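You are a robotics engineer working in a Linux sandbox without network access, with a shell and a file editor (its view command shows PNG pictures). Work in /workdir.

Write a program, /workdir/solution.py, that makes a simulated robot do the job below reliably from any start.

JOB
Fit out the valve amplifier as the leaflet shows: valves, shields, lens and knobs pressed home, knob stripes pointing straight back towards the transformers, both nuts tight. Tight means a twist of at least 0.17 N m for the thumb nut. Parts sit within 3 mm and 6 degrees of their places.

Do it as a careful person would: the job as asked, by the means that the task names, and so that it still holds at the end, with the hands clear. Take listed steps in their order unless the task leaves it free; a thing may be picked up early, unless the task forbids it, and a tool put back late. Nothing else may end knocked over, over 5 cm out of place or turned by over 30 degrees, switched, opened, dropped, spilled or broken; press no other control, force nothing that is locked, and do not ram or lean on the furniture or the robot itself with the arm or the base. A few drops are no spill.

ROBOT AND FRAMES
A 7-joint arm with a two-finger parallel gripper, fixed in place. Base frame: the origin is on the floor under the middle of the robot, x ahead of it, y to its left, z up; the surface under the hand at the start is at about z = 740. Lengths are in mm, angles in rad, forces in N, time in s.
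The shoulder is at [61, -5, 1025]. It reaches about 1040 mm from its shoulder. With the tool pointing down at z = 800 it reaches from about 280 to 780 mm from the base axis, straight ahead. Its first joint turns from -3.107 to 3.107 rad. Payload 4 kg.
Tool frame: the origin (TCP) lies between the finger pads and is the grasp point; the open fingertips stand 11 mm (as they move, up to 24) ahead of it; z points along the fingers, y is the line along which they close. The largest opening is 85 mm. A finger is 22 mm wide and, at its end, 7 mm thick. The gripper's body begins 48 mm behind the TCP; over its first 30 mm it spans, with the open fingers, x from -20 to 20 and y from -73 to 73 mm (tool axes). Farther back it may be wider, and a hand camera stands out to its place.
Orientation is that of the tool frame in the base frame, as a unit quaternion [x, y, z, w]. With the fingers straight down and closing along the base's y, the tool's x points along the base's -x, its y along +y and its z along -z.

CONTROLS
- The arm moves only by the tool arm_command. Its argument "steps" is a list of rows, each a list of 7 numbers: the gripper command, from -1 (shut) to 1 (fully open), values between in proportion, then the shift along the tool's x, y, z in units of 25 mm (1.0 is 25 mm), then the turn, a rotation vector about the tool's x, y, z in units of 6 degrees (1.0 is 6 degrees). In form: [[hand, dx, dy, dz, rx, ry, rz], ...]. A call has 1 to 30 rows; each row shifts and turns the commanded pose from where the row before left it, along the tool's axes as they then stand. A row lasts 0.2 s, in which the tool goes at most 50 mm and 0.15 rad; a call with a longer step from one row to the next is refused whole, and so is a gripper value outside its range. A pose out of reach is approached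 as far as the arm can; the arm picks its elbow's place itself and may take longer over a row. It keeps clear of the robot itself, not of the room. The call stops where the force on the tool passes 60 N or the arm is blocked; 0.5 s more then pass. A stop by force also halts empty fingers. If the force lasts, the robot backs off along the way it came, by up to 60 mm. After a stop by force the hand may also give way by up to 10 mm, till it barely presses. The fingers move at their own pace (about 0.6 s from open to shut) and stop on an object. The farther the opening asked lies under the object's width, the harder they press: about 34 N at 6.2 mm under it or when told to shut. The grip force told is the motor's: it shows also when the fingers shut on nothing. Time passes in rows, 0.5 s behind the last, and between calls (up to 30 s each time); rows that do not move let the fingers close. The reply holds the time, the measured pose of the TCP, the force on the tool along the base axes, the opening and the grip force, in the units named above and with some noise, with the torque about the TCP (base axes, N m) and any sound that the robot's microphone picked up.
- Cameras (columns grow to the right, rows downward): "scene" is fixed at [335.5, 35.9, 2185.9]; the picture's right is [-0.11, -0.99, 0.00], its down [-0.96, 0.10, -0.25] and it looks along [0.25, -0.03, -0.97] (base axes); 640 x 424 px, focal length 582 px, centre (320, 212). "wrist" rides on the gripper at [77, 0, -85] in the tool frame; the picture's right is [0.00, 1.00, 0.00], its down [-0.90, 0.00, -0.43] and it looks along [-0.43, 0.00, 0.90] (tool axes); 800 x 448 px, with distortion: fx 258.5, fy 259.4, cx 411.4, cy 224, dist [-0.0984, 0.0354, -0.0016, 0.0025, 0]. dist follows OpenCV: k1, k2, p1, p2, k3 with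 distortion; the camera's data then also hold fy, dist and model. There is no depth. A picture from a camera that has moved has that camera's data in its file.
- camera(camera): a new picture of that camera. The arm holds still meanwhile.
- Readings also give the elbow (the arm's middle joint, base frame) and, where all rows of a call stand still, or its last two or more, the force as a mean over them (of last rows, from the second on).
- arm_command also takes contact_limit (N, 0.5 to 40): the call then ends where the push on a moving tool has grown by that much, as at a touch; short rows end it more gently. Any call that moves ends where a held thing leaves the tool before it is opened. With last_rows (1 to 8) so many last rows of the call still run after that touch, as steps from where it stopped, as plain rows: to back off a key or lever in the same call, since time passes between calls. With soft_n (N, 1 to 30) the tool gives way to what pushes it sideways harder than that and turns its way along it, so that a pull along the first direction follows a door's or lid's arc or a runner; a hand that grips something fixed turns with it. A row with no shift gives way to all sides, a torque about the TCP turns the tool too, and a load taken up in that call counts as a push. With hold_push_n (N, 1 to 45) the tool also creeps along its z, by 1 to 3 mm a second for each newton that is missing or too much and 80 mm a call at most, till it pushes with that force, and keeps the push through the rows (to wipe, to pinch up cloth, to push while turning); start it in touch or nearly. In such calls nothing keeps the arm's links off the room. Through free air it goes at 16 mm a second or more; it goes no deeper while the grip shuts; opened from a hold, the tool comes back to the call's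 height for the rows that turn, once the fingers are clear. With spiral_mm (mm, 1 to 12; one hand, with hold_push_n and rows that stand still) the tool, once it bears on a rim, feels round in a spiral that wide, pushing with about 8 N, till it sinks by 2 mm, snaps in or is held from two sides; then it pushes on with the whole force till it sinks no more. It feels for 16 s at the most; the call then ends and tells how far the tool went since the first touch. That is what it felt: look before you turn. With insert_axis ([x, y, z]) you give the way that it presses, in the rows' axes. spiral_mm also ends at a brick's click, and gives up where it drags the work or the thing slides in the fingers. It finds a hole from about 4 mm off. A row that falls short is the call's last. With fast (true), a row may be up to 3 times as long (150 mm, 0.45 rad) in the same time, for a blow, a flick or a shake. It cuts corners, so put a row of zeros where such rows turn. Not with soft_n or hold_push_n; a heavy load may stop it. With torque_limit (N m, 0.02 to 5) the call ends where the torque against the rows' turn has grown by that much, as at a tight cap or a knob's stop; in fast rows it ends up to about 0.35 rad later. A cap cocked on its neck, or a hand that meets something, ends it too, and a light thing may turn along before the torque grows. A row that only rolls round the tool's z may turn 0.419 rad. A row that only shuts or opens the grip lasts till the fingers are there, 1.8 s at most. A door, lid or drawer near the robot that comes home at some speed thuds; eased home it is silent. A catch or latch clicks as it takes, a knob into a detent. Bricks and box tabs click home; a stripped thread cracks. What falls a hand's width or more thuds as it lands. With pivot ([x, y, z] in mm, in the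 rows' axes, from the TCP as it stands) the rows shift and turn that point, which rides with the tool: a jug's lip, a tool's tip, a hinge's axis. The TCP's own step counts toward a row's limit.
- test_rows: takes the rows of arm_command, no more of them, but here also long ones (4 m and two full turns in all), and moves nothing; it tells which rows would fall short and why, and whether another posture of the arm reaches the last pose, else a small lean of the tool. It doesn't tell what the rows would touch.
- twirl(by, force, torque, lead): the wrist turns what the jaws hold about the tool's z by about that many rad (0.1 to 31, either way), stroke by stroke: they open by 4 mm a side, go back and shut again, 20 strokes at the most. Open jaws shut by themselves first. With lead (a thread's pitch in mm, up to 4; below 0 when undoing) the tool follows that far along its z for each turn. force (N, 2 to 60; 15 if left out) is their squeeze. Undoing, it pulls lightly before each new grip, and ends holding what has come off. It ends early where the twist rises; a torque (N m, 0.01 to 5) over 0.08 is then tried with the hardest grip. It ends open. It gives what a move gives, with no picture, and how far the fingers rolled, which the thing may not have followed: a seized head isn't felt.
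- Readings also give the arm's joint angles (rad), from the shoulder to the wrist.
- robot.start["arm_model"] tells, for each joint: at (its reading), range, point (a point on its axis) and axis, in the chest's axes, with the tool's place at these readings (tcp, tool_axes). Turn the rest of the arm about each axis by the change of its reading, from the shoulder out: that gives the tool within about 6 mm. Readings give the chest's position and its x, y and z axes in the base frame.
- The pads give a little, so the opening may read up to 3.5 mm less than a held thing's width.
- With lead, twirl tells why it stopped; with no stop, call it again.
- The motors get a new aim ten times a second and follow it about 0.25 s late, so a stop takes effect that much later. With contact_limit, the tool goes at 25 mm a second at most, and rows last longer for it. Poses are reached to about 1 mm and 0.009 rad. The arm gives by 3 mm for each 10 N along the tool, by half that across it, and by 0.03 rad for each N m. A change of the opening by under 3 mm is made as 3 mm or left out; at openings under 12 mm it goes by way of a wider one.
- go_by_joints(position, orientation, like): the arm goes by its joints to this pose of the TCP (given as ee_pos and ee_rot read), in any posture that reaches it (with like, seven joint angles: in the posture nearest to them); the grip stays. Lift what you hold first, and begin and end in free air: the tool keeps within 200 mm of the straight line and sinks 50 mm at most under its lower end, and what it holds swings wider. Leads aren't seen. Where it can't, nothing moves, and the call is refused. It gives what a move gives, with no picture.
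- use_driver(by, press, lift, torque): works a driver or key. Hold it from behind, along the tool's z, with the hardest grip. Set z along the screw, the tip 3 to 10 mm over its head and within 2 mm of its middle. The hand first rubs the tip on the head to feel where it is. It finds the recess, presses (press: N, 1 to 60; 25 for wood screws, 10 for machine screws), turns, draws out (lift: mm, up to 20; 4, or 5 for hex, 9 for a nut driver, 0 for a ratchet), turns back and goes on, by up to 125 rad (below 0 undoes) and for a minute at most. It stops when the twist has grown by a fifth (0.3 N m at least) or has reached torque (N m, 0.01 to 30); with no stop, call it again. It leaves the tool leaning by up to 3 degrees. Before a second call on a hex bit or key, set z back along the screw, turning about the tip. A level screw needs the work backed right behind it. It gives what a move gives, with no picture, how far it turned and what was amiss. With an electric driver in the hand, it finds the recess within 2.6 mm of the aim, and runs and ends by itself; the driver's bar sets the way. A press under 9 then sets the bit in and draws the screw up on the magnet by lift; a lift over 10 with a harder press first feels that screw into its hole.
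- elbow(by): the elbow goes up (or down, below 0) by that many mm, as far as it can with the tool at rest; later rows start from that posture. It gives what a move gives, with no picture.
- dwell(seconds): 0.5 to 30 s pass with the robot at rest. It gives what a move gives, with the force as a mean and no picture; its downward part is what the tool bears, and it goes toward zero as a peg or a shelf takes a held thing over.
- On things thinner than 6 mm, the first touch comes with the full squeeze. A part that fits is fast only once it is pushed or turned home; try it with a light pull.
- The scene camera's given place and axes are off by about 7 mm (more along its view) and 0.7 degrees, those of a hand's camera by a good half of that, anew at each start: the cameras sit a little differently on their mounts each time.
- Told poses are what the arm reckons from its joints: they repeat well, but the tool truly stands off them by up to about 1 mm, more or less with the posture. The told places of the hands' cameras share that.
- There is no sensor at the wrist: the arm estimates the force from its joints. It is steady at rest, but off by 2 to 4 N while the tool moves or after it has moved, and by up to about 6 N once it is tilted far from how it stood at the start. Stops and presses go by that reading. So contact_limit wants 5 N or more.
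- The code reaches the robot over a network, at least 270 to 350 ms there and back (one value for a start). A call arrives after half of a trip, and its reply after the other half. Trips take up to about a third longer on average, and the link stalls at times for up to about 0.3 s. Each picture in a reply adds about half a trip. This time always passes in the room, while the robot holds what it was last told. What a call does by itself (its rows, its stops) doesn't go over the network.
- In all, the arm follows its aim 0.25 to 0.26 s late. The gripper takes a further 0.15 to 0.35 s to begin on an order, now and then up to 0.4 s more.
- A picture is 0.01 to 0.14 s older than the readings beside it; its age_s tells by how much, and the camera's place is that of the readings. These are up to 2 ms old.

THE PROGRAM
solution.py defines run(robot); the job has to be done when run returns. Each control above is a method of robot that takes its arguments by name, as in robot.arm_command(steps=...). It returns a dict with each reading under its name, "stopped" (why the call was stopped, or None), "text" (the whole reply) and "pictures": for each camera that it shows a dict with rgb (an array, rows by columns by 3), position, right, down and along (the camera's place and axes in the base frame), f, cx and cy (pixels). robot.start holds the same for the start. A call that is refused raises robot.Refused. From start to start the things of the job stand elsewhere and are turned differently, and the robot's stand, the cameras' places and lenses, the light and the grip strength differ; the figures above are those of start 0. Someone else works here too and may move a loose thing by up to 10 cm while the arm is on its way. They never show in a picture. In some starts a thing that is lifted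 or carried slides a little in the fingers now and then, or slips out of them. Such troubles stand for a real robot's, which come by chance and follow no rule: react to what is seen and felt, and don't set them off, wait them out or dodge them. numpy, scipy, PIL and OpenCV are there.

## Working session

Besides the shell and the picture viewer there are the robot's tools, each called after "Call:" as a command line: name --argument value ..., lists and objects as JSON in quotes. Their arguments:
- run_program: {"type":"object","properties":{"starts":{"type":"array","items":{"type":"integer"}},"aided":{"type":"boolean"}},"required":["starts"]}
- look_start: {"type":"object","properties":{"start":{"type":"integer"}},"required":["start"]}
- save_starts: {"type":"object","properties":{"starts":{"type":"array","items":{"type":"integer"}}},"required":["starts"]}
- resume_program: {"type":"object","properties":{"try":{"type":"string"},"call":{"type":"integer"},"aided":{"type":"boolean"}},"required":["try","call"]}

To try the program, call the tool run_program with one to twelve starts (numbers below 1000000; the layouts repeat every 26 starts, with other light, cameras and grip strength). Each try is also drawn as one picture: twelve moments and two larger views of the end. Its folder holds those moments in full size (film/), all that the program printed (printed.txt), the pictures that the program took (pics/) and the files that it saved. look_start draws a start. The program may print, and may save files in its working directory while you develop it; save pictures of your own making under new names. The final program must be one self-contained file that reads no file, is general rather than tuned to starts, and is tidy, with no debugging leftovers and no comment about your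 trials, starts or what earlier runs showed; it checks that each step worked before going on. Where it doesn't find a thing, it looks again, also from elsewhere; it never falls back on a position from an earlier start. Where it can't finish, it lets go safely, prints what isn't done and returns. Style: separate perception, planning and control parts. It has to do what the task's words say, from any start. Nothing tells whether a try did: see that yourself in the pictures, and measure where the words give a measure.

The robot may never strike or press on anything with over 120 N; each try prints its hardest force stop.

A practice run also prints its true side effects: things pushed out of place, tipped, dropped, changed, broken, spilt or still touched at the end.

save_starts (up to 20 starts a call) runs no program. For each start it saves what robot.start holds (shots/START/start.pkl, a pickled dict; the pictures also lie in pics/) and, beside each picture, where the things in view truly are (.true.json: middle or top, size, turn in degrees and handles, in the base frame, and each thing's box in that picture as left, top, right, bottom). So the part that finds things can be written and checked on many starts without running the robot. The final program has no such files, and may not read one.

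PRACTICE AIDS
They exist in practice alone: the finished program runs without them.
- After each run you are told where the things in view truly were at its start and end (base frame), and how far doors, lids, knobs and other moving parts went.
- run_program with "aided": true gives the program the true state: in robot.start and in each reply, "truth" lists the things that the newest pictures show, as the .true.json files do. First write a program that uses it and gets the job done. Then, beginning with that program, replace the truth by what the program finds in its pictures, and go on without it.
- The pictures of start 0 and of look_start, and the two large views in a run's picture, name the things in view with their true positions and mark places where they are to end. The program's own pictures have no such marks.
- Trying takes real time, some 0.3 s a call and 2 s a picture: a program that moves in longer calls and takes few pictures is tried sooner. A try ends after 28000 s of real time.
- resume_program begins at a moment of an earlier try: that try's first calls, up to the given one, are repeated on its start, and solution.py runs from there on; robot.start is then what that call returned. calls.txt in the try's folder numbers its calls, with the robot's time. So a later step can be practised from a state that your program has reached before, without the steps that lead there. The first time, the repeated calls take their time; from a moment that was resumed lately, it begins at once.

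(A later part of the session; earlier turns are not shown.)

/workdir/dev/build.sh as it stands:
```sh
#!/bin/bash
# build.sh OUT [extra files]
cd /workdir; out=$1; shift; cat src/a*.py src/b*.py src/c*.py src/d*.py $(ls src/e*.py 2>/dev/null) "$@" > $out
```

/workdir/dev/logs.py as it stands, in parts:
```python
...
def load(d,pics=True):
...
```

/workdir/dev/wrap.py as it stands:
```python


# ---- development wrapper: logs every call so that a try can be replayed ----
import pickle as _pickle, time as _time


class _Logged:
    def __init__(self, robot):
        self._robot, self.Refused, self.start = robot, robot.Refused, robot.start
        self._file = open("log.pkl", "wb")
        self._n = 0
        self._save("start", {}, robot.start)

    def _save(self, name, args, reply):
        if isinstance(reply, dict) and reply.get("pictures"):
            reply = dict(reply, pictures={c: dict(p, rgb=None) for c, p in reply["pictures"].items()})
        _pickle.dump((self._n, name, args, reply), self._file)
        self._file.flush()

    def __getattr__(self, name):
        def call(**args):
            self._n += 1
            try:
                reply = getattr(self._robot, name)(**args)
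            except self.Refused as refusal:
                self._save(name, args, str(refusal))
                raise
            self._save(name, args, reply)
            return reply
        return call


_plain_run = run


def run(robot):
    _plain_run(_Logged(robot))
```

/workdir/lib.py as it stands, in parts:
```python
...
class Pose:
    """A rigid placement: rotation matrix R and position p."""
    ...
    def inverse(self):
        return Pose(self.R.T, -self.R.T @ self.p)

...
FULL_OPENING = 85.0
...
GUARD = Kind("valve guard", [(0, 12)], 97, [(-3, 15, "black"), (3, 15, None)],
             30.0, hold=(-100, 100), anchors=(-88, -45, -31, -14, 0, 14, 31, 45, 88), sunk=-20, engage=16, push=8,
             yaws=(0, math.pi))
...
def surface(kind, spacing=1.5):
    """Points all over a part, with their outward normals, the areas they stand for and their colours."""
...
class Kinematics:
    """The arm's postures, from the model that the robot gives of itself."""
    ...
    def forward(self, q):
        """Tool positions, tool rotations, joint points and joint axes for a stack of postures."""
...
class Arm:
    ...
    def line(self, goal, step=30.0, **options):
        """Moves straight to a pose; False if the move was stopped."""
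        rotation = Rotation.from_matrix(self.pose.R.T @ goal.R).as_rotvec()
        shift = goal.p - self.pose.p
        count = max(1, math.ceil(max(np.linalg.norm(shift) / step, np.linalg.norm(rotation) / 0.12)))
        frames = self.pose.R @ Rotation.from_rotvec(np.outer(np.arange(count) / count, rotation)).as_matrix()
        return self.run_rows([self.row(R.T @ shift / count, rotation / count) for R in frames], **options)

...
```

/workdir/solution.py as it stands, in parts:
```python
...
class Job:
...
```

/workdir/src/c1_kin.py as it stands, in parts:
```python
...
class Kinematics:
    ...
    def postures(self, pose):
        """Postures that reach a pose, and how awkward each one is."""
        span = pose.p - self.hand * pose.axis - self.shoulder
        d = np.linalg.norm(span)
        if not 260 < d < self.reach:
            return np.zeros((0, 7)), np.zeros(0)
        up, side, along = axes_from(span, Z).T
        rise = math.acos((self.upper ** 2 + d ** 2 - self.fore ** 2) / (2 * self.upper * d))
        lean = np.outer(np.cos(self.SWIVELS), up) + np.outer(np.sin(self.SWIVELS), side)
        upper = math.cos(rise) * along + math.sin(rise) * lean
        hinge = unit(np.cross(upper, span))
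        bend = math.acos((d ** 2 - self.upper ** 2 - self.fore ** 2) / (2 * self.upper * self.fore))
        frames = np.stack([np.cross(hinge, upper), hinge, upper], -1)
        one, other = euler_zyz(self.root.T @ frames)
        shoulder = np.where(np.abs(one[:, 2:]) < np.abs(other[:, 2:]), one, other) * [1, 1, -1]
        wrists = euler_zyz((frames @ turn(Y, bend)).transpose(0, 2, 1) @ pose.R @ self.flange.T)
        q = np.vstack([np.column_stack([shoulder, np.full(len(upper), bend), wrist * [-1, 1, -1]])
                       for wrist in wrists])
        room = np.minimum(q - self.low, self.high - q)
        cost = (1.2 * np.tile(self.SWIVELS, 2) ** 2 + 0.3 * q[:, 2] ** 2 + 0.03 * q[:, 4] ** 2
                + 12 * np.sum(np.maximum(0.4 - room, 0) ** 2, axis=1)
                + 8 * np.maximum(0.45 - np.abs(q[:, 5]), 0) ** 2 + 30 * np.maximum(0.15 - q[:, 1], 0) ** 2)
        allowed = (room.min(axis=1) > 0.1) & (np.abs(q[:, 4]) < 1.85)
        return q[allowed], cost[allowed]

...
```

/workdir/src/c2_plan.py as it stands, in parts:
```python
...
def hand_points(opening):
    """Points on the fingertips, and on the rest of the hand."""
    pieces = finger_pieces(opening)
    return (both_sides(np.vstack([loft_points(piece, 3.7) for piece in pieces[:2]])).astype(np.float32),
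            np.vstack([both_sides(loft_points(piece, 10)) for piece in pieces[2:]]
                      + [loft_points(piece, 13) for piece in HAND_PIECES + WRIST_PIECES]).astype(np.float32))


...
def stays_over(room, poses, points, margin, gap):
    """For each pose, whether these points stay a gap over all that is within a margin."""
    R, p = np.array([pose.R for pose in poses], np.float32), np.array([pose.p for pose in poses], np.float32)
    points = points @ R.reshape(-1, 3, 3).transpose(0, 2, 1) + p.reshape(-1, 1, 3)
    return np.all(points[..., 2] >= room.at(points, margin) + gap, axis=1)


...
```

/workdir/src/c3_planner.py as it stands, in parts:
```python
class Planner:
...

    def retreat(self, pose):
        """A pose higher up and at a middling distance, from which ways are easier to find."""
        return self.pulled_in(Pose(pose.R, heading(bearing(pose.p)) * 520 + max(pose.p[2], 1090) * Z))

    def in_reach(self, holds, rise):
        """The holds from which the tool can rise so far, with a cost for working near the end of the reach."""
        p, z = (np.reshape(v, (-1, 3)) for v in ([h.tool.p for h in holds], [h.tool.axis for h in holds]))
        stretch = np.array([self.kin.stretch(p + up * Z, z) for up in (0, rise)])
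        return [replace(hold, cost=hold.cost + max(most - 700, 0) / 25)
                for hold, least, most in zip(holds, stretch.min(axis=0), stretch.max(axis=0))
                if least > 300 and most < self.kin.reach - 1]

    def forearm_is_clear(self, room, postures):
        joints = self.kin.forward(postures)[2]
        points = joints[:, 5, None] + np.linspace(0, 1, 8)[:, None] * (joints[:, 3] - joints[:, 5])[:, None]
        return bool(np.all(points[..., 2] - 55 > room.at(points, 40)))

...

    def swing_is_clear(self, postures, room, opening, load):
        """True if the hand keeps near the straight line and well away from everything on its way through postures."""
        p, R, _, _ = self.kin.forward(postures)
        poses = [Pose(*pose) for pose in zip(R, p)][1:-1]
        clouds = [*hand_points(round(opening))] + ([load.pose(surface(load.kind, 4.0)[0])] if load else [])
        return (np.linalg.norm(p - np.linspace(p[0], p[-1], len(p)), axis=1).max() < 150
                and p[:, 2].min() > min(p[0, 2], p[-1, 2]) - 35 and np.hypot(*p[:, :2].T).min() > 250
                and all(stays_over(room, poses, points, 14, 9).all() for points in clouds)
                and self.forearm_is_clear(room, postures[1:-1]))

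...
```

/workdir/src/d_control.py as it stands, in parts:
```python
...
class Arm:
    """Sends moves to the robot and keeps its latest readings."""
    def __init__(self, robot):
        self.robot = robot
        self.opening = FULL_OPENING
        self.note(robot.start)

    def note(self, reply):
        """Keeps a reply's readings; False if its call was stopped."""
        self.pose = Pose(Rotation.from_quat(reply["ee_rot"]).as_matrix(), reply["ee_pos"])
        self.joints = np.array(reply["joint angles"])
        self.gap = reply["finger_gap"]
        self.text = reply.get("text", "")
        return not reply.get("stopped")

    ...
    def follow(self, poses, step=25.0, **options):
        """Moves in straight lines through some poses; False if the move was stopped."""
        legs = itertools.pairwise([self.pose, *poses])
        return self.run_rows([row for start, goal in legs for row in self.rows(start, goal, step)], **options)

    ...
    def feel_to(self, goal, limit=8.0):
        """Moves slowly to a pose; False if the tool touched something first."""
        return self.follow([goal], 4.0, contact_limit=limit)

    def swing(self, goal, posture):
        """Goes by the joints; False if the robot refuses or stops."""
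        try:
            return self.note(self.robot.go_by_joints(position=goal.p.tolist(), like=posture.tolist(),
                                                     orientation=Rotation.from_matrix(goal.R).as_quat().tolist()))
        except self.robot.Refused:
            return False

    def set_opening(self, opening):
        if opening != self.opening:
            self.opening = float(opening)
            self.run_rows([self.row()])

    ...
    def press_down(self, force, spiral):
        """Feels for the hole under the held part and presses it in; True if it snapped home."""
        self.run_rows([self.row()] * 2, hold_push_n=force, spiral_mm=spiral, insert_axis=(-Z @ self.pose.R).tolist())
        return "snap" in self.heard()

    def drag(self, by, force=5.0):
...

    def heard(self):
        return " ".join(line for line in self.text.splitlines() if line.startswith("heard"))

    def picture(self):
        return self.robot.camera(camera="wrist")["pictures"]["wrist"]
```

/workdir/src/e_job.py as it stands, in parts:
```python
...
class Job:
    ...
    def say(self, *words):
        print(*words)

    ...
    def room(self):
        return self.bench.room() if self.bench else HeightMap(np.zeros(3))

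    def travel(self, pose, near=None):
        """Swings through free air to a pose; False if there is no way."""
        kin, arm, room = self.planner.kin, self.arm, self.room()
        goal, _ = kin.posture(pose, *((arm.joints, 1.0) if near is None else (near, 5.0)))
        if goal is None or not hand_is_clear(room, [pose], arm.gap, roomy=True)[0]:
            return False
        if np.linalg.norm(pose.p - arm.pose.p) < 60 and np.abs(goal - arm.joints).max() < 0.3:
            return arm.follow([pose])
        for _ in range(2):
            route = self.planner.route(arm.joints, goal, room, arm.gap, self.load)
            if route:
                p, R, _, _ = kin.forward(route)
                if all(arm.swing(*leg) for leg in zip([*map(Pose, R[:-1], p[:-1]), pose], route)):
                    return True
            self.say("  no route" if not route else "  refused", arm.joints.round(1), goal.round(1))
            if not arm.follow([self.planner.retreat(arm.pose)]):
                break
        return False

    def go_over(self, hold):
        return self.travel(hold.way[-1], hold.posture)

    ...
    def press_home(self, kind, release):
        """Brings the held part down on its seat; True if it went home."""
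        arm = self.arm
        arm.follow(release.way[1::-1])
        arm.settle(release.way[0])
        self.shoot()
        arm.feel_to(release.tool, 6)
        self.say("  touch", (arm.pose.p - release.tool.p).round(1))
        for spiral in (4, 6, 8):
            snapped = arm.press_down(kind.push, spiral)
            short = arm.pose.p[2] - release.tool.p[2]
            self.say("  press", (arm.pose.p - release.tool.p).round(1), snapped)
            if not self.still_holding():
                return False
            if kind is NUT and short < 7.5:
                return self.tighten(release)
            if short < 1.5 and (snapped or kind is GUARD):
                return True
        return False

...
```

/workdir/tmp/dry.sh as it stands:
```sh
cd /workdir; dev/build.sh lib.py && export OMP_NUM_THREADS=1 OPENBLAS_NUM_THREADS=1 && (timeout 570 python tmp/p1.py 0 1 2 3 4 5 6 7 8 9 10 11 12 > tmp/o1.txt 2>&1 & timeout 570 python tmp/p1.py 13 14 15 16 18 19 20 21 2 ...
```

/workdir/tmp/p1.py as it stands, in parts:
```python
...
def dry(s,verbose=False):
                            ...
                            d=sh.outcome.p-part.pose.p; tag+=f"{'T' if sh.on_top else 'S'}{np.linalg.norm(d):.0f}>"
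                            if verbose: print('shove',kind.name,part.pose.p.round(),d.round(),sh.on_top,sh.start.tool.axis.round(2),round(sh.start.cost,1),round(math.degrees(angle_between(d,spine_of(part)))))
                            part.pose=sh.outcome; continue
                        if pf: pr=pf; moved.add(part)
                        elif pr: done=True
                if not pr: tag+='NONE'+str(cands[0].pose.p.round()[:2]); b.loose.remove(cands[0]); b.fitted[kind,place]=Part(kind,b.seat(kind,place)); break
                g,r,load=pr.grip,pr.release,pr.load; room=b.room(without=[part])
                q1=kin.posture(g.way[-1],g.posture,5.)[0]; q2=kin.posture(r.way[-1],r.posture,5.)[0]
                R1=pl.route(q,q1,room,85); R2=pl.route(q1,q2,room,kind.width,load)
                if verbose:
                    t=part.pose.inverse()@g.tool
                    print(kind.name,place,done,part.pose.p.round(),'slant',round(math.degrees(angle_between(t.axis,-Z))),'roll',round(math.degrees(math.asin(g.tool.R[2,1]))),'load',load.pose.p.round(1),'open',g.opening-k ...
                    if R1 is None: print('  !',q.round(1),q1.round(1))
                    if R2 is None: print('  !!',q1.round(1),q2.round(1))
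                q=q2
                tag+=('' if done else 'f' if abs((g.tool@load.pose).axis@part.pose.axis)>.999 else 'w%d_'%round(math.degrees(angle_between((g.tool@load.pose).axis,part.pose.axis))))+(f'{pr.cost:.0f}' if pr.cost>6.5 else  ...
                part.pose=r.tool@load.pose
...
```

Call:
run_program --starts '[7,14]' --aided true

```text
start 7: the program ran to its end; ended at 960 s after 483 calls; force stops 0; side effects: none; picture: runs/019_start7/film.png
truly, at the start (base frame, mm): valve amplifier middle [625.0, -10.0, 821.0], turned -90.0 degrees; valve guard middle [672.0, -320.0, 757.0], turned -83.0 degrees; small valve middle [719.0, 456.0, 750.0], turned -155.0 degrees; small valve middle [519.0, 423.0, 750.0], turned 94.0 degrees; small valve middle [444.0, 112.0, 750.0], turned -4.0 degrees; output valve middle [615.0, 457.0, 755.0], turned -114.0 degrees; output valve middle [744.0, 385.0, 755.0], turned -9.0 degrees; rectifier valve middle [428.0, 311.0, 758.0], turned 55.0 degrees; valve shield middle [739.0, 288.0, 754.0], turned -165.0 degrees; valve shield middle [679.0, 201.0, 754.0], turned -19.0 degrees; valve shield middle [380.0, 183.0, 754.0], turned -82.0 degrees; amplifier knob middle [340.0, -62.0, 748.0], turned -131.0 degrees; amplifier knob middle [399.0, -202.0, 748.0], turned 176.0 degrees; amplifier knob middle [457.0, -345.0, 748.0], turned -48.0 degrees; amplifier knob middle [549.0, -412.0, 748.0], turned -68.0 degrees; lamp lens middle [501.0, -317.0, 748.0], turned 99.0 degrees
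truly, at the end (base frame, mm): valve amplifier middle [625.0, -10.0, 821.0], turned -90.0 degrees; valve guard middle [672.0, -320.0, 757.0], turned -83.0 degrees; small valve middle [719.0, 456.0, 750.0], turned -155.0 degrees; small valve middle [519.0, 423.0, 750.0], turned 94.0 degrees; small valve middle [444.0, 112.0, 750.0], turned -4.0 degrees; output valve middle [637.0, 52.0, 829.0], turned 107.0 degrees; output valve middle [637.0, -10.0, 829.0], turned 108.0 degrees; rectifier valve middle [335.0, 451.0, 758.0], turned -123.0 degrees; valve shield middle [739.0, 288.0, 754.0], turned -165.0 degrees; valve shield middle [679.0, 201.0, 754.0], turned -19.0 degrees; valve shield middle [380.0, 183.0, 754.0], turned -82.0 degrees; amplifier knob middle [340.0, -62.0, 748.0], turned -131.0 degrees; amplifier knob middle [399.0, -202.0, 748.0], turned 176.0 degrees; amplifier knob middle [457.0, -345.0, 748.0], turned -48.0 degrees; amplifier knob middle [549.0, -412.0, 748.0], turned -68.0 degrees; lamp lens middle [501.0, -317.0, 748.0], turned 99.0 degrees
  1.5 -0.3  1.8]
  laid [-0.6  0.6 -0.1]
rectifier valve (62, 12) fit [335. 450.] 5.1
  seen 0.80 moved 5.0 1
  gap 0.3 off [0.4 0.3 0. ]
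  refused [ 0.8  0.1 -0.   1.9  0.7  1.   1.3] [ 0.2  0.3  0.5  2.1  1.5 -0.3  1.8]
  refused [ 0.7  0.2 -0.   1.7  0.6  1.1  1.5] [ 0.2  0.3  0.5  2.1  1.5 -0.3  1.8]
  laid [-0.8  0.1 -1.2]
rectifier valve (62, 12) fit [335. 450.] 5.1
  seen 0.80 moved 5.1 1
  gap -0.1 off [ 0.6  0.  -0.7]
  refused [0.8 0.1 0.  1.9 0.7 1.  1.3] [ 0.2  0.3  0.5  2.1  1.5 -0.3  1.8]
  refused [0.8 0.2 0.  1.7 0.6 1.1 1.5] [ 0.2  0.3  0.5  2.1  1.5 -0.3  1.8]
  laid [ 0.   0.3 -1.4]
rectifier valve (62, 12) fit [335. 450.] 5.1
  seen 0.80 moved 3.7 1
  gap 0.3 off [-0.4  0.3  0. ]
  lost 0.0 [ 353.  434. 1000.]
rectifier valve (62, 12) fit [303. 414.] 5.7
  seen 0.80 moved 0.1 0
  gap -0.5 off [-0.9 -0.7 -0.3]
  refused [0.8 0.  0.  2.  0.6 1.  1.3] [ 0.2  0.3  0.5  2.1  1.5 -0.3  1.8]
  refused [0.7 0.1 0.  1.7 0.5 1.  1.5] [ 0.2  0.3  0.5  2.1  1.5 -0.3  1.8]
  laid [-0.3  0.3 -1.1]
rectifier valve (62, 12) fit [335. 450.] 5.1
  seen 0.80 moved 4.4 0
  gap 0.3 off [0.1 0.1 0.2]
  refused [ 0.8  0.1 -0.   1.9  0.7  1.   1.3] [ 0.2  0.3  0.5  2.1  1.5 -0.3  1.8]
  refused [0.7 0.2 0.  1.7 0.6 1.1 1.5] [ 0.2  0.3  0.5  2.1  1.5 -0.3  1.8]
  laid [ 0.4  0.1 -1.1]
rectifier valve (62, 12) fit [335. 450.] 5.1
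  seen 0.80 moved 3.2 1
  gap 0.3 off [0.1 0.7 0.3]
  refused [0.8 0.1 0.  1.9 0.7 1.  1.3] [ 0.2  0.3  0.5  2.1  1.5 -0.3  1.8]
  refused [0.8 0.2 0.  1.7 0.6 1.1 1.5] [ 0.2  0.3  0.5  2.1  1.5 -0.3  1.8]
  laid [ 0.5  0.1 17.8]
rectifier valve (62, 12) fit [335. 450.] 5.1
  seen 0.80 moved 5.4 2
  gap 0.3 off [-0.1  0.5  0.3]
  refused [ 0.8  0.1 -0.   1.9  0.7  1.   1.3] [ 0.2  0.3  0.5  2.1  1.5 -0.3  1.8]
  refused [ 0.7  0.2 -0.   1.7  0.6  1.1  1.5] [ 0.2  0.3  0.5  2.1  1.5 -0.3  1.8]
  laid [-0.2  1.  -0.7]
rectifier valve (62, 12) fit [335. 450.] 5.1
  seen 0.80 moved 1.1 0
  gap 0.3 off [-0.   0.4  0.5]
  refused [ 0.8  0.1 -0.   1.9  0.7  1.   1.3] [ 0.2  0.3  0.5  2.1  1.5 -0.3  1.8]
  refused [ 0.7  0.2 -0.   1.7  0.6  1.1  1.5] [ 0.2  0.3  0.5  2.1  1.5 -0.3  1.8]
  laid [ 0.3  0.1 -0.6]
rectifier valve (62, 12) fit [335. 450.] 5.1
  seen 0.80 moved 0.8 0
  gap 0.3 off [-0.6  0.4 -0.4]
  refused [ 0.8  0.1 -0.   1.9  0.7  1.   1.3] [ 0.2  0.3  0.5  2.1  1.5 -0.3  1.8]
  refused [ 0.7  0.2 -0.   1.7  0.6  1.1  1.5] [ 0.2  0.3  0.5  2.1  1.5 -0.3  1.8]
  laid [ 0.   0.5 -1.1]
Not done: a rectifier valve could not be fitted

start 14: the program ran to its end; ended at 628 s after 384 calls; force stops 0; side effects: none; picture: runs/019_start14/film.png
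truly, at the start (base frame, mm): valve amplifier middle [675.0, -10.0, 821.0], turned -90.0 degrees; valve guard middle [736.0, -338.0, 757.0], turned -107.0 degrees; small valve middle [593.0, 443.0, 750.0], turned -28.0 degrees; small valve middle [527.0, 348.0, 750.0], turned -165.0 degrees; small valve middle [824.0, 280.0, 750.0], turned -77.0 degrees; output valve middle [782.0, 210.0, 755.0], turned 116.0 degrees; output valve middle [479.0, 45.0, 755.0], turned -129.0 degrees; rectifier valve middle [419.0, 227.0, 758.0], turned 117.0 degrees; valve shield middle [777.0, 331.0, 754.0], turned 178.0 degrees; valve shield middle [713.0, 309.0, 754.0], turned 139.0 degrees; valve shield middle [484.0, 330.0, 754.0], turned 148.0 degrees; amplifier knob middle [521.0, -230.0, 748.0], turned 74.0 degrees; amplifier knob middle [626.0, -310.0, 748.0], turned 136.0 degrees; amplifier knob middle [559.0, -276.0, 748.0], turned -96.0 degrees; amplifier knob middle [645.0, -471.0, 748.0], turned 39.0 degrees; lamp lens middle [465.0, -396.0, 748.0], turned 0.0 degrees
truly, at the end (base frame, mm): valve amplifier middle [675.0, -10.0, 821.0], turned -90.0 degrees; valve guard middle [736.0, -338.0, 757.0], turned -107.0 degrees; small valve middle [593.0, 443.0, 750.0], turned -28.0 degrees; small valve middle [527.0, 348.0, 750.0], turned -165.0 degrees; small valve middle [824.0, 280.0, 750.0], turned -77.0 degrees; output valve middle [782.0, 210.0, 755.0], turned 116.0 degrees; output valve middle [396.0, 450.0, 755.0], turned -96.0 degrees; rectifier valve middle [419.0, 227.0, 758.0], turned 117.0 degrees; valve shield middle [777.0, 331.0, 754.0], turned 178.0 degrees; valve shield middle [713.0, 309.0, 754.0], turned 139.0 degrees; valve shield middle [484.0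, 330.0, 754.0], turned 148.0 degrees; amplifier knob middle [521.0, -230.0, 748.0], turned 74.0 degrees; amplifier knob middle [626.0, -310.0, 748.0], turned 136.0 degrees; amplifier knob middle [559.0, -276.0, 748.0], turned -96.0 degrees; amplifier knob middle [645.0, -471.0, 748.0], turned 39.0 degrees; lamp lens middle [465.0, -396.0, 748.0], turned 0.0 degrees
   0.5  0.2  1.7 -0.9  0.6 -1.9]
  refused [ 1.   0.5 -0.7  1.7 -2.  -1.6  1. ] [ 0.   0.5  0.2  1.7 -0.9  0.6 -1.9]
  laid [ 0.5  0.2 -0.3]
output valve (-62, 12) fit [395. 451.] 3.2
  seen 0.85 moved 1.2 0
  gap 0.3 off [0.1 0.4 0.7]
  refused [ 1.   0.7 -0.6  1.6 -1.8 -1.5  0.9] [ 0.   0.5  0.2  1.7 -0.9  0.6 -1.9]
  refused [ 1.   0.4 -0.7  1.7 -2.  -1.6  1. ] [ 0.   0.5  0.2  1.7 -0.9  0.6 -1.9]
  laid [-0.2  0.3 -0.8]
output valve (-62, 12) fit [395. 451.] 3.2
  seen 0.86 moved 0.9 0
  gap 0.3 off [ 1.1 -0.5  0.2]
  refused [ 1.   0.7 -0.7  1.6 -1.8 -1.5  0.9] [ 0.   0.5  0.2  1.7 -0.9  0.6 -1.9]
  refused [ 1.   0.5 -0.7  1.7 -2.  -1.6  1. ] [ 0.   0.5  0.2  1.7 -0.9  0.6 -1.9]
  laid [ 0.1 -0.2 -0.3]
output valve (-62, 12) fit [395. 451.] 3.2
  seen 0.86 moved 0.9 0
  gap 0.3 off [-0.4  0.7  0.6]
  refused [ 1.   0.7 -0.7  1.6 -1.8 -1.5  0.9] [ 0.   0.5  0.2  1.7 -0.9  0.6 -1.9]
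  refused [ 1.   0.5 -0.7  1.7 -2.  -1.6  1. ] [ 0.   0.5  0.2  1.7 -0.9  0.6 -1.9]
  laid [ 0.7  0.3 -0.7]
output valve (-62, 12) fit [395. 451.] 3.2
  seen 0.87 moved 1.0 0
  gap 0.3 off [ 0.5  0.2 -0.8]
  refused [ 1.   0.7 -0.6  1.6 -1.8 -1.5  0.9] [ 0.   0.5  0.2  1.7 -0.9  0.6 -1.9]
  refused [ 1.   0.4 -0.7  1.7 -2.  -1.6  1. ] [ 0.   0.5  0.2  1.7 -0.9  0.6 -1.9]
  laid [ 0.5  0.  -1.5]
output valve (-62, 12) fit [395. 451.] 3.2
  seen 0.86 moved 0.9 0
  gap 0.3 off [0.1 0.1 0.4]
  refused [ 1.   0.7 -0.7  1.6 -1.8 -1.5  0.9] [ 0.   0.5  0.2  1.7 -0.9  0.6 -1.9]
  refused [ 1.   0.4 -0.7  1.7 -2.  -1.6  1. ] [ 0.   0.5  0.2  1.7 -0.9  0.6 -1.9]
  laid [ 0.4 -0.4 -1. ]
output valve (-62, 12) fit [395. 451.] 3.2
  seen 0.86 moved 0.9 0
  gap 0.3 off [-0.5  0.1 -1. ]
  refused [ 1.   0.7 -0.7  1.6 -1.8 -1.5  0.9] [ 0.   0.5  0.2  1.7 -0.9  0.6 -1.9]
  refused [ 1.   0.4 -0.7  1.7 -2.  -1.6  1. ] [ 0.   0.5  0.2  1.7 -0.9  0.6 -1.9]
  laid [-0.7  0.  -1.6]
output valve (-62, 12) fit [395. 451.] 3.2
  seen 0.86 moved 0.6 0
  gap 0.3 off [-0.1  0.1 -0.2]
  refused [ 1.   0.7 -0.6  1.6 -1.8 -1.5  0.9] [ 0.   0.5  0.2  1.7 -0.9  0.6 -1.9]
  refused [ 1.   0.4 -0.7  1.7 -2.  -1.6  1. ] [ 0.   0.5  0.2  1.7 -0.9  0.6 -1.9]
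  laid [ 0.1  0.1 -0.7]
output valve (-62, 12) fit [395. 451.] 3.2
  seen 0.86 moved 0.8 1
  gap 0.3 off [ 0.3  0.3 -0.1]
  refused [ 1.   0.7 -0.6  1.6 -1.8 -1.5  0.9] [ 0.   0.5  0.2  1.7 -0.9  0.6 -1.9]
  refused [ 1.   0.4 -0.7  1.7 -2.  -1.5  1. ] [ 0.   0.5  0.2  1.7 -0.9  0.6 -1.9]
  laid [ 0.7 -1.2 -1.2]
Not done: a output valve could not be fitted
```

```bash
cd /workdir && dev/build.sh lib.py && cat > tmp/q1.py <<'EOF'
import sys; sys.path.insert(0,'.')
from dev.data import *
for d in sys.argv[1:]:
    L=load(d,False); kin=Kinematics(L[0][3]); last=L[0][3]; seen=0
    for n,name,a,r in L[1:]:
        if name=='go_by_joints':
            q0=np.array(last['joint angles']); q1=np.array(a['like']); p,R,J,_=kin.forward(np.linspace(q0,q1,21))
            stray=np.linalg.norm(p-np.linspace(p[0],p[-1],21),axis=1).max(); sink=p[:,2].min()-min(p[0,2],p[-1,2])
            if isinstance(r,str):
                seen+=1
                if seen<3: print(n,'REF',r[:300],q0,q1,p[0],p[-1],R[-1][:,2],round(stray),round(sink))
            elif np.abs(np.array(r['joint angles'])-q1).max()>.15 or abs(r['time_s']-last['time_s']-.85-2.9*np.abs(q1-q0).max())>4: print(n,'odd',q0,q1,np.array(r['joint angles']),round(r['time_s']-last['time_s'],1))
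        if isinstance(r,dict) and 'joint angles' in r: last=r
EOF
python tmp/q1.py runs/019_start7 runs/019_start14; head -30 runs/019_start7/printed.txt; head -12 runs/019_start14/printed.txt
```

```text
36 odd [ 0.68  0.55 -0.17  1.6   0.39  0.38 -0.4 ] [ 0.94  0.83  0.11  0.89  0.41  1.19 -1.42] [ 0.96  0.83  0.15  0.89  0.38  1.19 -1.4 ] 20.4
77 REF it found no way there; nothing moved [ 0.43  1.08  0.73  0.51  1.88 -1.51 -1.82] [-0.23  0.4   0.21  1.99  1.6  -0.77  2.14] [ 737.75  370.91 1000.66] [628.72 -15.76 998.8 ] [ 0.7   0.4  -0.59] 126 0
91 REF it found no way there; nothing moved [-0.27  0.4   0.15  1.99  1.61 -0.75  2.13] [-0.87 -0.19 -0.28  2.35  1.05 -0.07  0.72] [ 627.36  -16.07 1001.08] [ 442.94 -224.89 1099.03] [ 0.73 -0.44 -0.53] 53 0
36 odd [ 0.7   0.55 -0.15  1.6   0.38  0.38 -0.41] [ 0.83 -0.19  0.29  2.38  0.05 -0.12 -0.45] [ 0.84 -0.19  0.3   2.38  0.05 -0.12 -0.45] 20.3
50 REF it found no way there; nothing moved [ 0.82  0.33  0.    2.26 -1.81 -1.1   0.62] [ 1.   -0.08  0.88  2.35 -0.37 -0.09 -1.38] [473.16  50.88 999.83] [ 526.53   51.73 1050.56] [ 0.79  0.1  -0.6 ] 91 0
52 REF it found no way there; nothing moved [ 0.75  0.21  0.02  2.02 -1.93 -1.15  1.03] [ 0.12 -0.06 -0.    2.37 -0.1  -0.27 -1.61] [ 516.45   54.93 1090.18] [ 539.71   48.56 1094.88] [ 0.89  0.08 -0.45] 112 0
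output valve (-62, 12) fit [615. 456.] 4.8
  seen 0.81 moved 1.8 1
  gap 0.2 off [-0.1  0.2  0.2]
  touch [ 0.2 -0.8  6.6]
  press [-1.1 -0.5 -2.6] True
output valve (0, 12) fit [743. 384.] 4.1
  seen 0.78 moved 3.6 2
  gap 0.2 off [-0.4  0.4  0.5]
  refused [ 0.4  1.1  0.7  0.5  1.9 -1.5 -1.8] [-0.2  0.4  0.2  2.   1.6 -0.8  2.1]
  touch [ 0.3 -0.3 15.4]
  press [-1.4 -1.3  5.4] True
  press [-2.   0.2  5.2] False
  press [-2.  -0.3  5.2] False
  refused [-0.3  0.4  0.1  2.   1.6 -0.7  2.1] [-1.   0.3  0.   1.9 -0.   0.3  0. ]
  laid [ 0.4 -1.3 -0.3]
output valve (0, 12) fit [ 365. -500.] 3.3
  seen 0.77 moved 9.0 0
  gap 0.2 off [-0.6 -0.2  0.5]
  touch [0.1 0.1 9.6]
  press [-1.2 -1.2 -0.7] True
rectifier valve (62, 12) fit [427. 310.] 5.8
  seen 0.80 moved 1.3 2
  gap 0.3 off [-0.1  0.6 -0.2]
  refused [0.6 0.2 0.  1.8 0.6 1.1 1.5] [ 0.2  0.3  0.5  2.1  1.5 -0.3  1.8]
  refused [0.6 0.2 0.  1.6 0.6 1.2 1.6] [ 0.2  0.3  0.5  2.1  1.5 -0.3  1.8]
  laid [ 0.3  0.3 -1.5]
rectifier valve (62, 12) fit [335. 450.] 5.1
  seen 0.80 moved 0.6 0
  gap 0.3 off [ 0.3 -0.1 -0.2]
  refused [ 0.8  0.1 -0.   1.9  0.7  1.   1.3] [ 0.2  0.3  0.5  2.1  1.5 -0.3  1.8]
output valve (-62, 12) fit [480.  45.] 3.6
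  seen 0.88 moved 1.3 0
  gap 0.3 off [-0.2  0.4  0.3]
  refused [ 0.8  0.3  0.   2.3 -1.8 -1.1  0.6] [ 0.   0.5  0.2  1.5 -0.6  0.8 -2.2]
  refused [ 0.7  0.2  0.   2.  -1.9 -1.1  1. ] [ 0.   0.5  0.2  1.5 -0.6  0.8 -2.2]
  laid [-0.2  0.1 -0.7]
output valve (-62, 12) fit [395. 451.] 3.1
  seen 0.86 moved 0.7 1
  gap 0.3 off [-0.1  1.2  1.3]
  refused [ 1.3  0.4  0.   2.  -1.6 -0.6  1. ] [ 0.   0.5  0.2  1.7 -0.9  0.6 -1.9]
  refused [ 1.3  0.1 -0.   2.1 -2.  -0.8  1.4] [ 0.   0.5  0.2  1.7 -0.9  0.6 -1.9]
  laid [0.9 1.1 0.5]
```

```bash
cd /workdir && cat > tmp/q2.py <<'EOF'
import sys; sys.path.insert(0,'.')
from dev.data import *
L=load(sys.argv[1],False); last=L[0][3]; a0,a1=int(sys.argv[2]),int(sys.argv[3]); k=0
for n,name,a,r in L[1:]:
    if not isinstance(r,dict): continue
    if 'ee_pos' in r: last=r
    if name=='camera':
        k+=1
        if a0<=n<=a1:
            T=Pose(Rotation.from_quat(last['ee_rot']).as_matrix(),last['ee_pos'])
            c=[t for t in r['truth'] if t['name'] in NAMES]
            if not c: print(n,k,'none'); continue
            t=min(c,key=lambda t:np.linalg.norm(T.inverse()(t['centre'])-[0,0,40]))
            print(n,k,'gap',last['finger_gap'],'z',round(T.p[2]),t['name'][:6],t['centre'],t['yaw'],t['tilt'],T.inverse()(t['centre']).round(1))
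EOF
python tmp/q2.py runs/019_start7 35 135; python - <<'EOF'
import sys; sys.path.insert(0,'/workdir')
from dev.data import *
L=load('/workdir/runs/019_start7',False)
for n,name,a,r in L:
    if name=='camera' and n>44: print([t for t in r['truth'] if 'output' in t['name']][:1]); break
EOF
```

```text
35 17 gap 85.1 z 965 output [615.0, 457.0, 755.0] -114.0 92 [-81.3  58.7 201.2]
37 18 gap 85.1 z 1001 output [615.0, 457.0, 755.0] -114.0 92 [-112.2   23.4  217.6]
39 19 gap 85.1 z 835 output [615.0, 457.0, 755.0] -114.0 92 [-30.7   2.5  74.7]
45 20 gap 31.2 z 772 output [615.0, 457.0, 755.0] -114.0 92 [ 9.7  0.6 24.7]
48 21 gap 31.2 z 1001 output [614.0, 454.0, 984.0] -114.0 92 [ 9.9  0.1 25.1]
52 22 gap 31.2 z 1000 output [637.0, 52.0, 979.0] 108.0 1 [10.3  0.2 24.5]
55 23 gap 31.2 z 872 output [638.0, 53.0, 852.0] 107.0 1 [ 9.5  0.4 25.2]
61 24 gap 45.2 z 1000 output [637.0, 52.0, 829.0] 107.0 0 [141.2   0.8  98.4]
65 25 gap 85.1 z 1000 output [744.0, 385.0, 755.0] -9.0 92 [-168.     2.5  178. ]
67 26 gap 85.1 z 832 output [744.0, 385.0, 755.0] -9.0 92 [-49.   -1.3  60.1]
73 27 gap 31.2 z 768 output [746.0, 385.0, 755.0] -8.0 92 [-0.1 -0.3 16.8]
76 28 gap 31.2 z 1001 output [739.0, 381.0, 987.0] -8.0 92 [-0.5  0.  16.9]
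80 29 gap 31.2 z 1000 output [638.0, -9.0, 987.0] 107.0 1 [ 2.2  0.4 18.5]
83 30 gap 31.2 z 862 output [639.0, -9.0, 845.0] 107.0 2 [ 5.3  0.6 20.6]
90 31 gap 31.2 z 1001 output [639.0, -9.0, 984.0] 107.0 0 [ 5.8  0.6 21.3]
96 32 gap 30.8 z 1000 output [369.0, -507.0, 987.0] -148.0 92 [ 7.3 -0.  21.6]
104 33 gap 84.7 z 1000 output [370.0, -509.0, 755.0] -148.0 92 [-182.4    0.7  165.2]
106 34 gap 84.7 z 830 output [370.0, -509.0, 755.0] -148.0 92 [-48.8   0.   59.6]
112 35 gap 31.2 z 766 output [369.0, -509.0, 755.0] -148.0 92 [-3.1  0.3 13.7]
115 36 gap 31.2 z 1000 output [370.0, -509.0, 990.0] -148.0 92 [-3.  -0.5 13.4]
118 37 gap 31.2 z 1000 output [638.0, -9.0, 991.0] 108.0 1 [-3.3 -0.2 14.1]
121 38 gap 31.2 z 860 output [638.0, -9.0, 851.0] 108.0 0 [-3.1  0.6 14.1]
127 39 gap 45.2 z 1000 output [637.0, -10.0, 829.0] 108.0 0 [ 99.    0.3 140.2]
130 40 gap 85.1 z 1000 rectif [428.0, 311.0, 758.0] 55.0 85 [-127.5    2.1  207.6]
132 41 gap 85.1 z 835 rectif [428.0, 311.0, 758.0] 55.0 85 [-27.9   0.2  76.1]
[{'name': 'output valve', 'centre': [615.0, 457.0, 755.0], 'size': [33.0, 32.0, 95.0], 'yaw': -114.0, 'tilt': 92, 'foot_top_z': [735.0, 776.0]}]
```

```bash
cd /workdir && python - <<'EOF'
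s=open('src/c1_kin.py').read()
old=s[s.index("        cost = (1.2"):s.index("        return q[allowed]")]
s=s.replace(old,'''        cost = (1.2 * np.tile(self.SWIVELS, 2) ** 2 + 0.3 * q[:, 2] ** 2 + 0.12 * q[:, 4] ** 2
                + 12 * np.sum(np.maximum(0.4 - room, 0) ** 2, axis=1) + 6 * np.maximum(q[:, 3] - 1.95, 0) ** 2
                + 8 * np.maximum(0.5 - q[:, 5], 0) ** 2 + 30 * np.maximum(0.15 - q[:, 1], 0) ** 2)
        allowed = (room.min(axis=1) > 0.1) & (q[:, 5] > -0.4)
''')
open('src/c1_kin.py','w').write(s)
s=open('src/c3_planner.py').read()
old=s[s.index("    def swing_is_clear("):]
s=s.replace(old,'''    def poses_along(self, start, goal, count):
        """The tool's poses as the joints turn evenly from one posture to another."""
        p, R, _, _ = self.kin.forward(np.linspace(start, goal, count))
        return list(map(Pose, R, p))

    def swing_is_clear(self, start, goal, room, opening, load):
        """True if the arm keeps well away from everything on its way from one posture to another."""
        poses = self.poses_along(start, goal, 25)[1:-1]
        clouds = [*hand_points(round(opening))] + ([load.pose(surface(load.kind, 4.0)[0])] if load else [])
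        return (all(stays_over(room, poses, points, 14, 9).all() for points in clouds)
                and self.forearm_is_clear(room, np.linspace(start, goal, 25)[1:-1]))

    def route(self, start, goal, room, opening, load):
        """Postures to swing through from one posture to another, each swing fairly straight; or None."""
        lean_back, bend = np.eye(7)[1], np.eye(7)[3]
        for back, folded in ((0, 0), (0.15, 0), (0.2, 0.3), (0.35, 0.3), (0.45, 0.6)):
            detour = folded * bend - back * lean_back
            stops = [start, *(np.linspace(start, goal, 7)[[1, 5]] + detour if back else []), goal]
            if all(self.swing_is_clear(a, b, room, opening, load) for a, b in itertools.pairwise(stops)):
                return [q for a, b in itertools.pairwise(stops) for q in self.straight_swings(a, b)]
        return None

    def straight_swings(self, start, goal):
        p = np.array([pose.p for pose in self.poses_along(start, goal, 9)])
        if np.linalg.norm(p - np.linspace(p[0], p[-1], 9), axis=1).max() < 110 and p[:, 2].min() > p[::8, 2].min() - 30:
            return [goal]
        middle = (start + goal) / 2
        return self.straight_swings(start, middle) + self.straight_swings(middle, goal)
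''')
old=s[s.index("    def retreat("):s.index("    def in_reach(")]
s=s.replace(old,'')
open('src/c3_planner.py','w').write(s)
s=open('src/e_job.py').read()
old=s[s.index("        for _ in range(2):\n            route"):s.index("    def go_over(")]
s=s.replace(old,'''        route = self.planner.route(arm.joints, goal, room, arm.gap, self.load)
        if not route:
            self.say("  no route", arm.joints.round(1), goal.round(1))
        for posture in route or ():
            way = self.planner.poses_along(arm.joints, posture, 12)[1:]
            way[-1] = pose if posture is goal else way[-1]
            if not arm.swing(way, posture):
                return False
        return bool(route) and np.linalg.norm(pose.p - arm.pose.p) < 8

''')
s=s.replace('''        arm.feel_to(release.tool, 6)
''','''        arm.sounds = ""
        arm.feel_to(release.tool, 6)
''')
s=s.replace('''            snapped = arm.press_down(kind.push, spiral)
''','''            arm.press_down(kind.push, spiral)
            snapped = "snap" in arm.sounds
''')
s=s.replace("if short < 1.5 and (snapped or kind is GUARD):","if snapped or (kind is GUARD and short < 1.5):")
open('src/e_job.py','w').write(s)
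s=open('src/d_control.py').read()
old=s[s.index("    def swing("):s.index("    def set_opening(")]
s=s.replace(old,'''    def swing(self, way, posture):
        """Goes by the joints to the last of some poses, or through them all if that is refused; False if stopped."""
        try:
            return self.note(self.robot.go_by_joints(position=way[-1].p.tolist(), like=posture.tolist(),
                                                     orientation=Rotation.from_matrix(way[-1].R).as_quat().tolist()))
        except self.robot.Refused:
            print("  refused", self.joints.round(1), posture.round(1))
            return self.follow(way)

''')
s=s.replace('''        self.opening = FULL_OPENING
        self.note''','''        self.opening = FULL_OPENING
        self.sounds = ""
        self.note''')
s=s.replace('''        return not reply.get("stopped")''','''        self.sounds += "".join(line for line in self.text.splitlines() if line.startswith("heard"))
        return not reply.get("stopped")''')
s=s.replace('''presses it in; True if it snapped home."""''','''presses it in."""''').replace('''        return "snap" in self.heard()
''','')
old=s[s.index("    def heard("):s.index("    def picture(")]
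s=s.replace(old,'')
open('src/d_control.py','w').write(s)
s=open('tmp/p1.py').read()
s=s.replace("pl.route(q,q1,room,85)","pl.route(q,q1,room,85,None)")
open('tmp/p1.py','w').write(s)
EOF
bash tmp/dry.sh
```

```text
0 18s ou . f.>. | re 7 | sm . 7 w36_7>. | va . f.>. w36_.>. | va . | th . . | kn . . . . | la .
1 16s ou . f.>. | re . | sm f.>. f.>. w45_7>. | va . 7 . | va . | th . . | kn . . . . | la .
2 14s ou . f7>. | re f.>7 | sm . 8 . | va f.>. 7 f.>. | va . | th . . | kn . . . . | la .
3 15s ou . f.>. | re 7 | sm w24_.>. 7 f.>. | va . f.>7 f.>. | va . | th . . | kn . . . . | la .
4 13s ou . . | re f.>. | sm . 7 f7>. | va 7 . w36_.>. | va . | th . . | kn . . . . | la .
5 13s ou . f.>. | re . | sm . 7 . | va f.>. f.>. f.>. | va . | th . . | kn . 7 . . | la .
6 14s ou . f.>. | re f.>7 | sm f.>. . . | va 8 . f.>. | va . | th . . | kn . . . . | la .
7 10s ou . . | re 7 | sm . 8 f.>. | va . . 7 | va . | th . . | kn . . . . | la .
8 14s ou . . | re f.>7 | sm . f.>. f.>. | va . f.>. . | va . | th . . | kn . . . . | la .
9 18s ou f.>. f.>. | re 7 | sm . f.>. f.>. | va . f.>. S85>f7>. | va . | th . . | kn . . . . | la .
10 13s ou 7 . | re . | sm . f.>. f.>. | va . . f.>. | va . | th . . | kn . . . f.>. | la .
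11 14s ou 7 7 | re . | sm f.>. . f.>. | va . f.>. . | va . | th . . | kn . . f.>. . | la .
12 16s ou . . | re f.>7 | sm w24_7>. . f.>. | va . 7 w36_.>. | va . | th . . | kn . . . . | la .
13 13s ou 7 . | re f.>. | sm f.>. . . | va . f.>. . | va . | th . f.>. | kn . . . . | la .
14 13s ou . f.>. | re 7 | sm . . 7 | va . . . | va . | th . . | kn . . . . | la .
15 15s ou . . | re f.>7 | sm . f.>. f.>. | va . f.>. f.>. | va . | th . . | kn . . . . | la .
16 16s ou . 7 | re . | sm f.>. . w36_.>. | va f.>. . . | va NONE[ 695. -688.] | th . . | kn . 7 . f.>. | la .
18 14s ou . 7 | re 8 | sm f.>7 8 . | va . f.>. w45_7>. | va . | th . . | kn . . . . | la .
19 17s ou . f.>. | re f.>. | sm f.>. f.>. w24_.>. | va . 7 . | va . | th . . | kn . . . . | la .
20 13s ou f.>. 7 | re . | sm 7 . f.>. | va . f.>. . | va . | th . . | kn . . . . | la .
21 16s ou 8 f.>. | re f.>7 | sm f.>. f.>. . | va . . NONE[973. 241.] | va . | th . . | kn . . . . | la .
22 14s ou . w45_7>. | re 7 | sm 7 f.>. f.>. | va . . . | va . | th . . | kn . . . . | la .
23 24s ou T15>f.>. f.>. | re 7 | sm T15>f.>. . f.>. | va . w36_.>. f.>. | va . | th . . | kn . . . . | la .
24 21s ou 8 . | re . | sm S125>. T5>S110>f.>7 S140>f.>. | va 7 f.>7 . | va . | th . . | kn . . . . | la .
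25 17s ou . 7 | re . | sm . T15>T10>. w45_9>. | va f.>. . f.>. | va . | th . . | kn . . . . | la .
```

```bash
cd /workdir && cat >> dev/wrap.py <<'EOF'


import builtins as _b, traceback as _tb
_LOG = [None]


def _say(self, *words):
    with open("say.txt", "a") as f:
        _b.print(getattr(self.arm.robot, "_n", 0), *words, file=f)


if "Job" in globals():
    Job.say = _say
    Arm.say = lambda self, *w: _say(type("J", (), {"arm": self})(), *w)
EOF
sed -i 's/            print("  refused"/            self.say("  refused"/' src/d_control.py && dev/build.sh solution.py dev/wrap.py && python -c "import solution"
```

```text
(no output)
```

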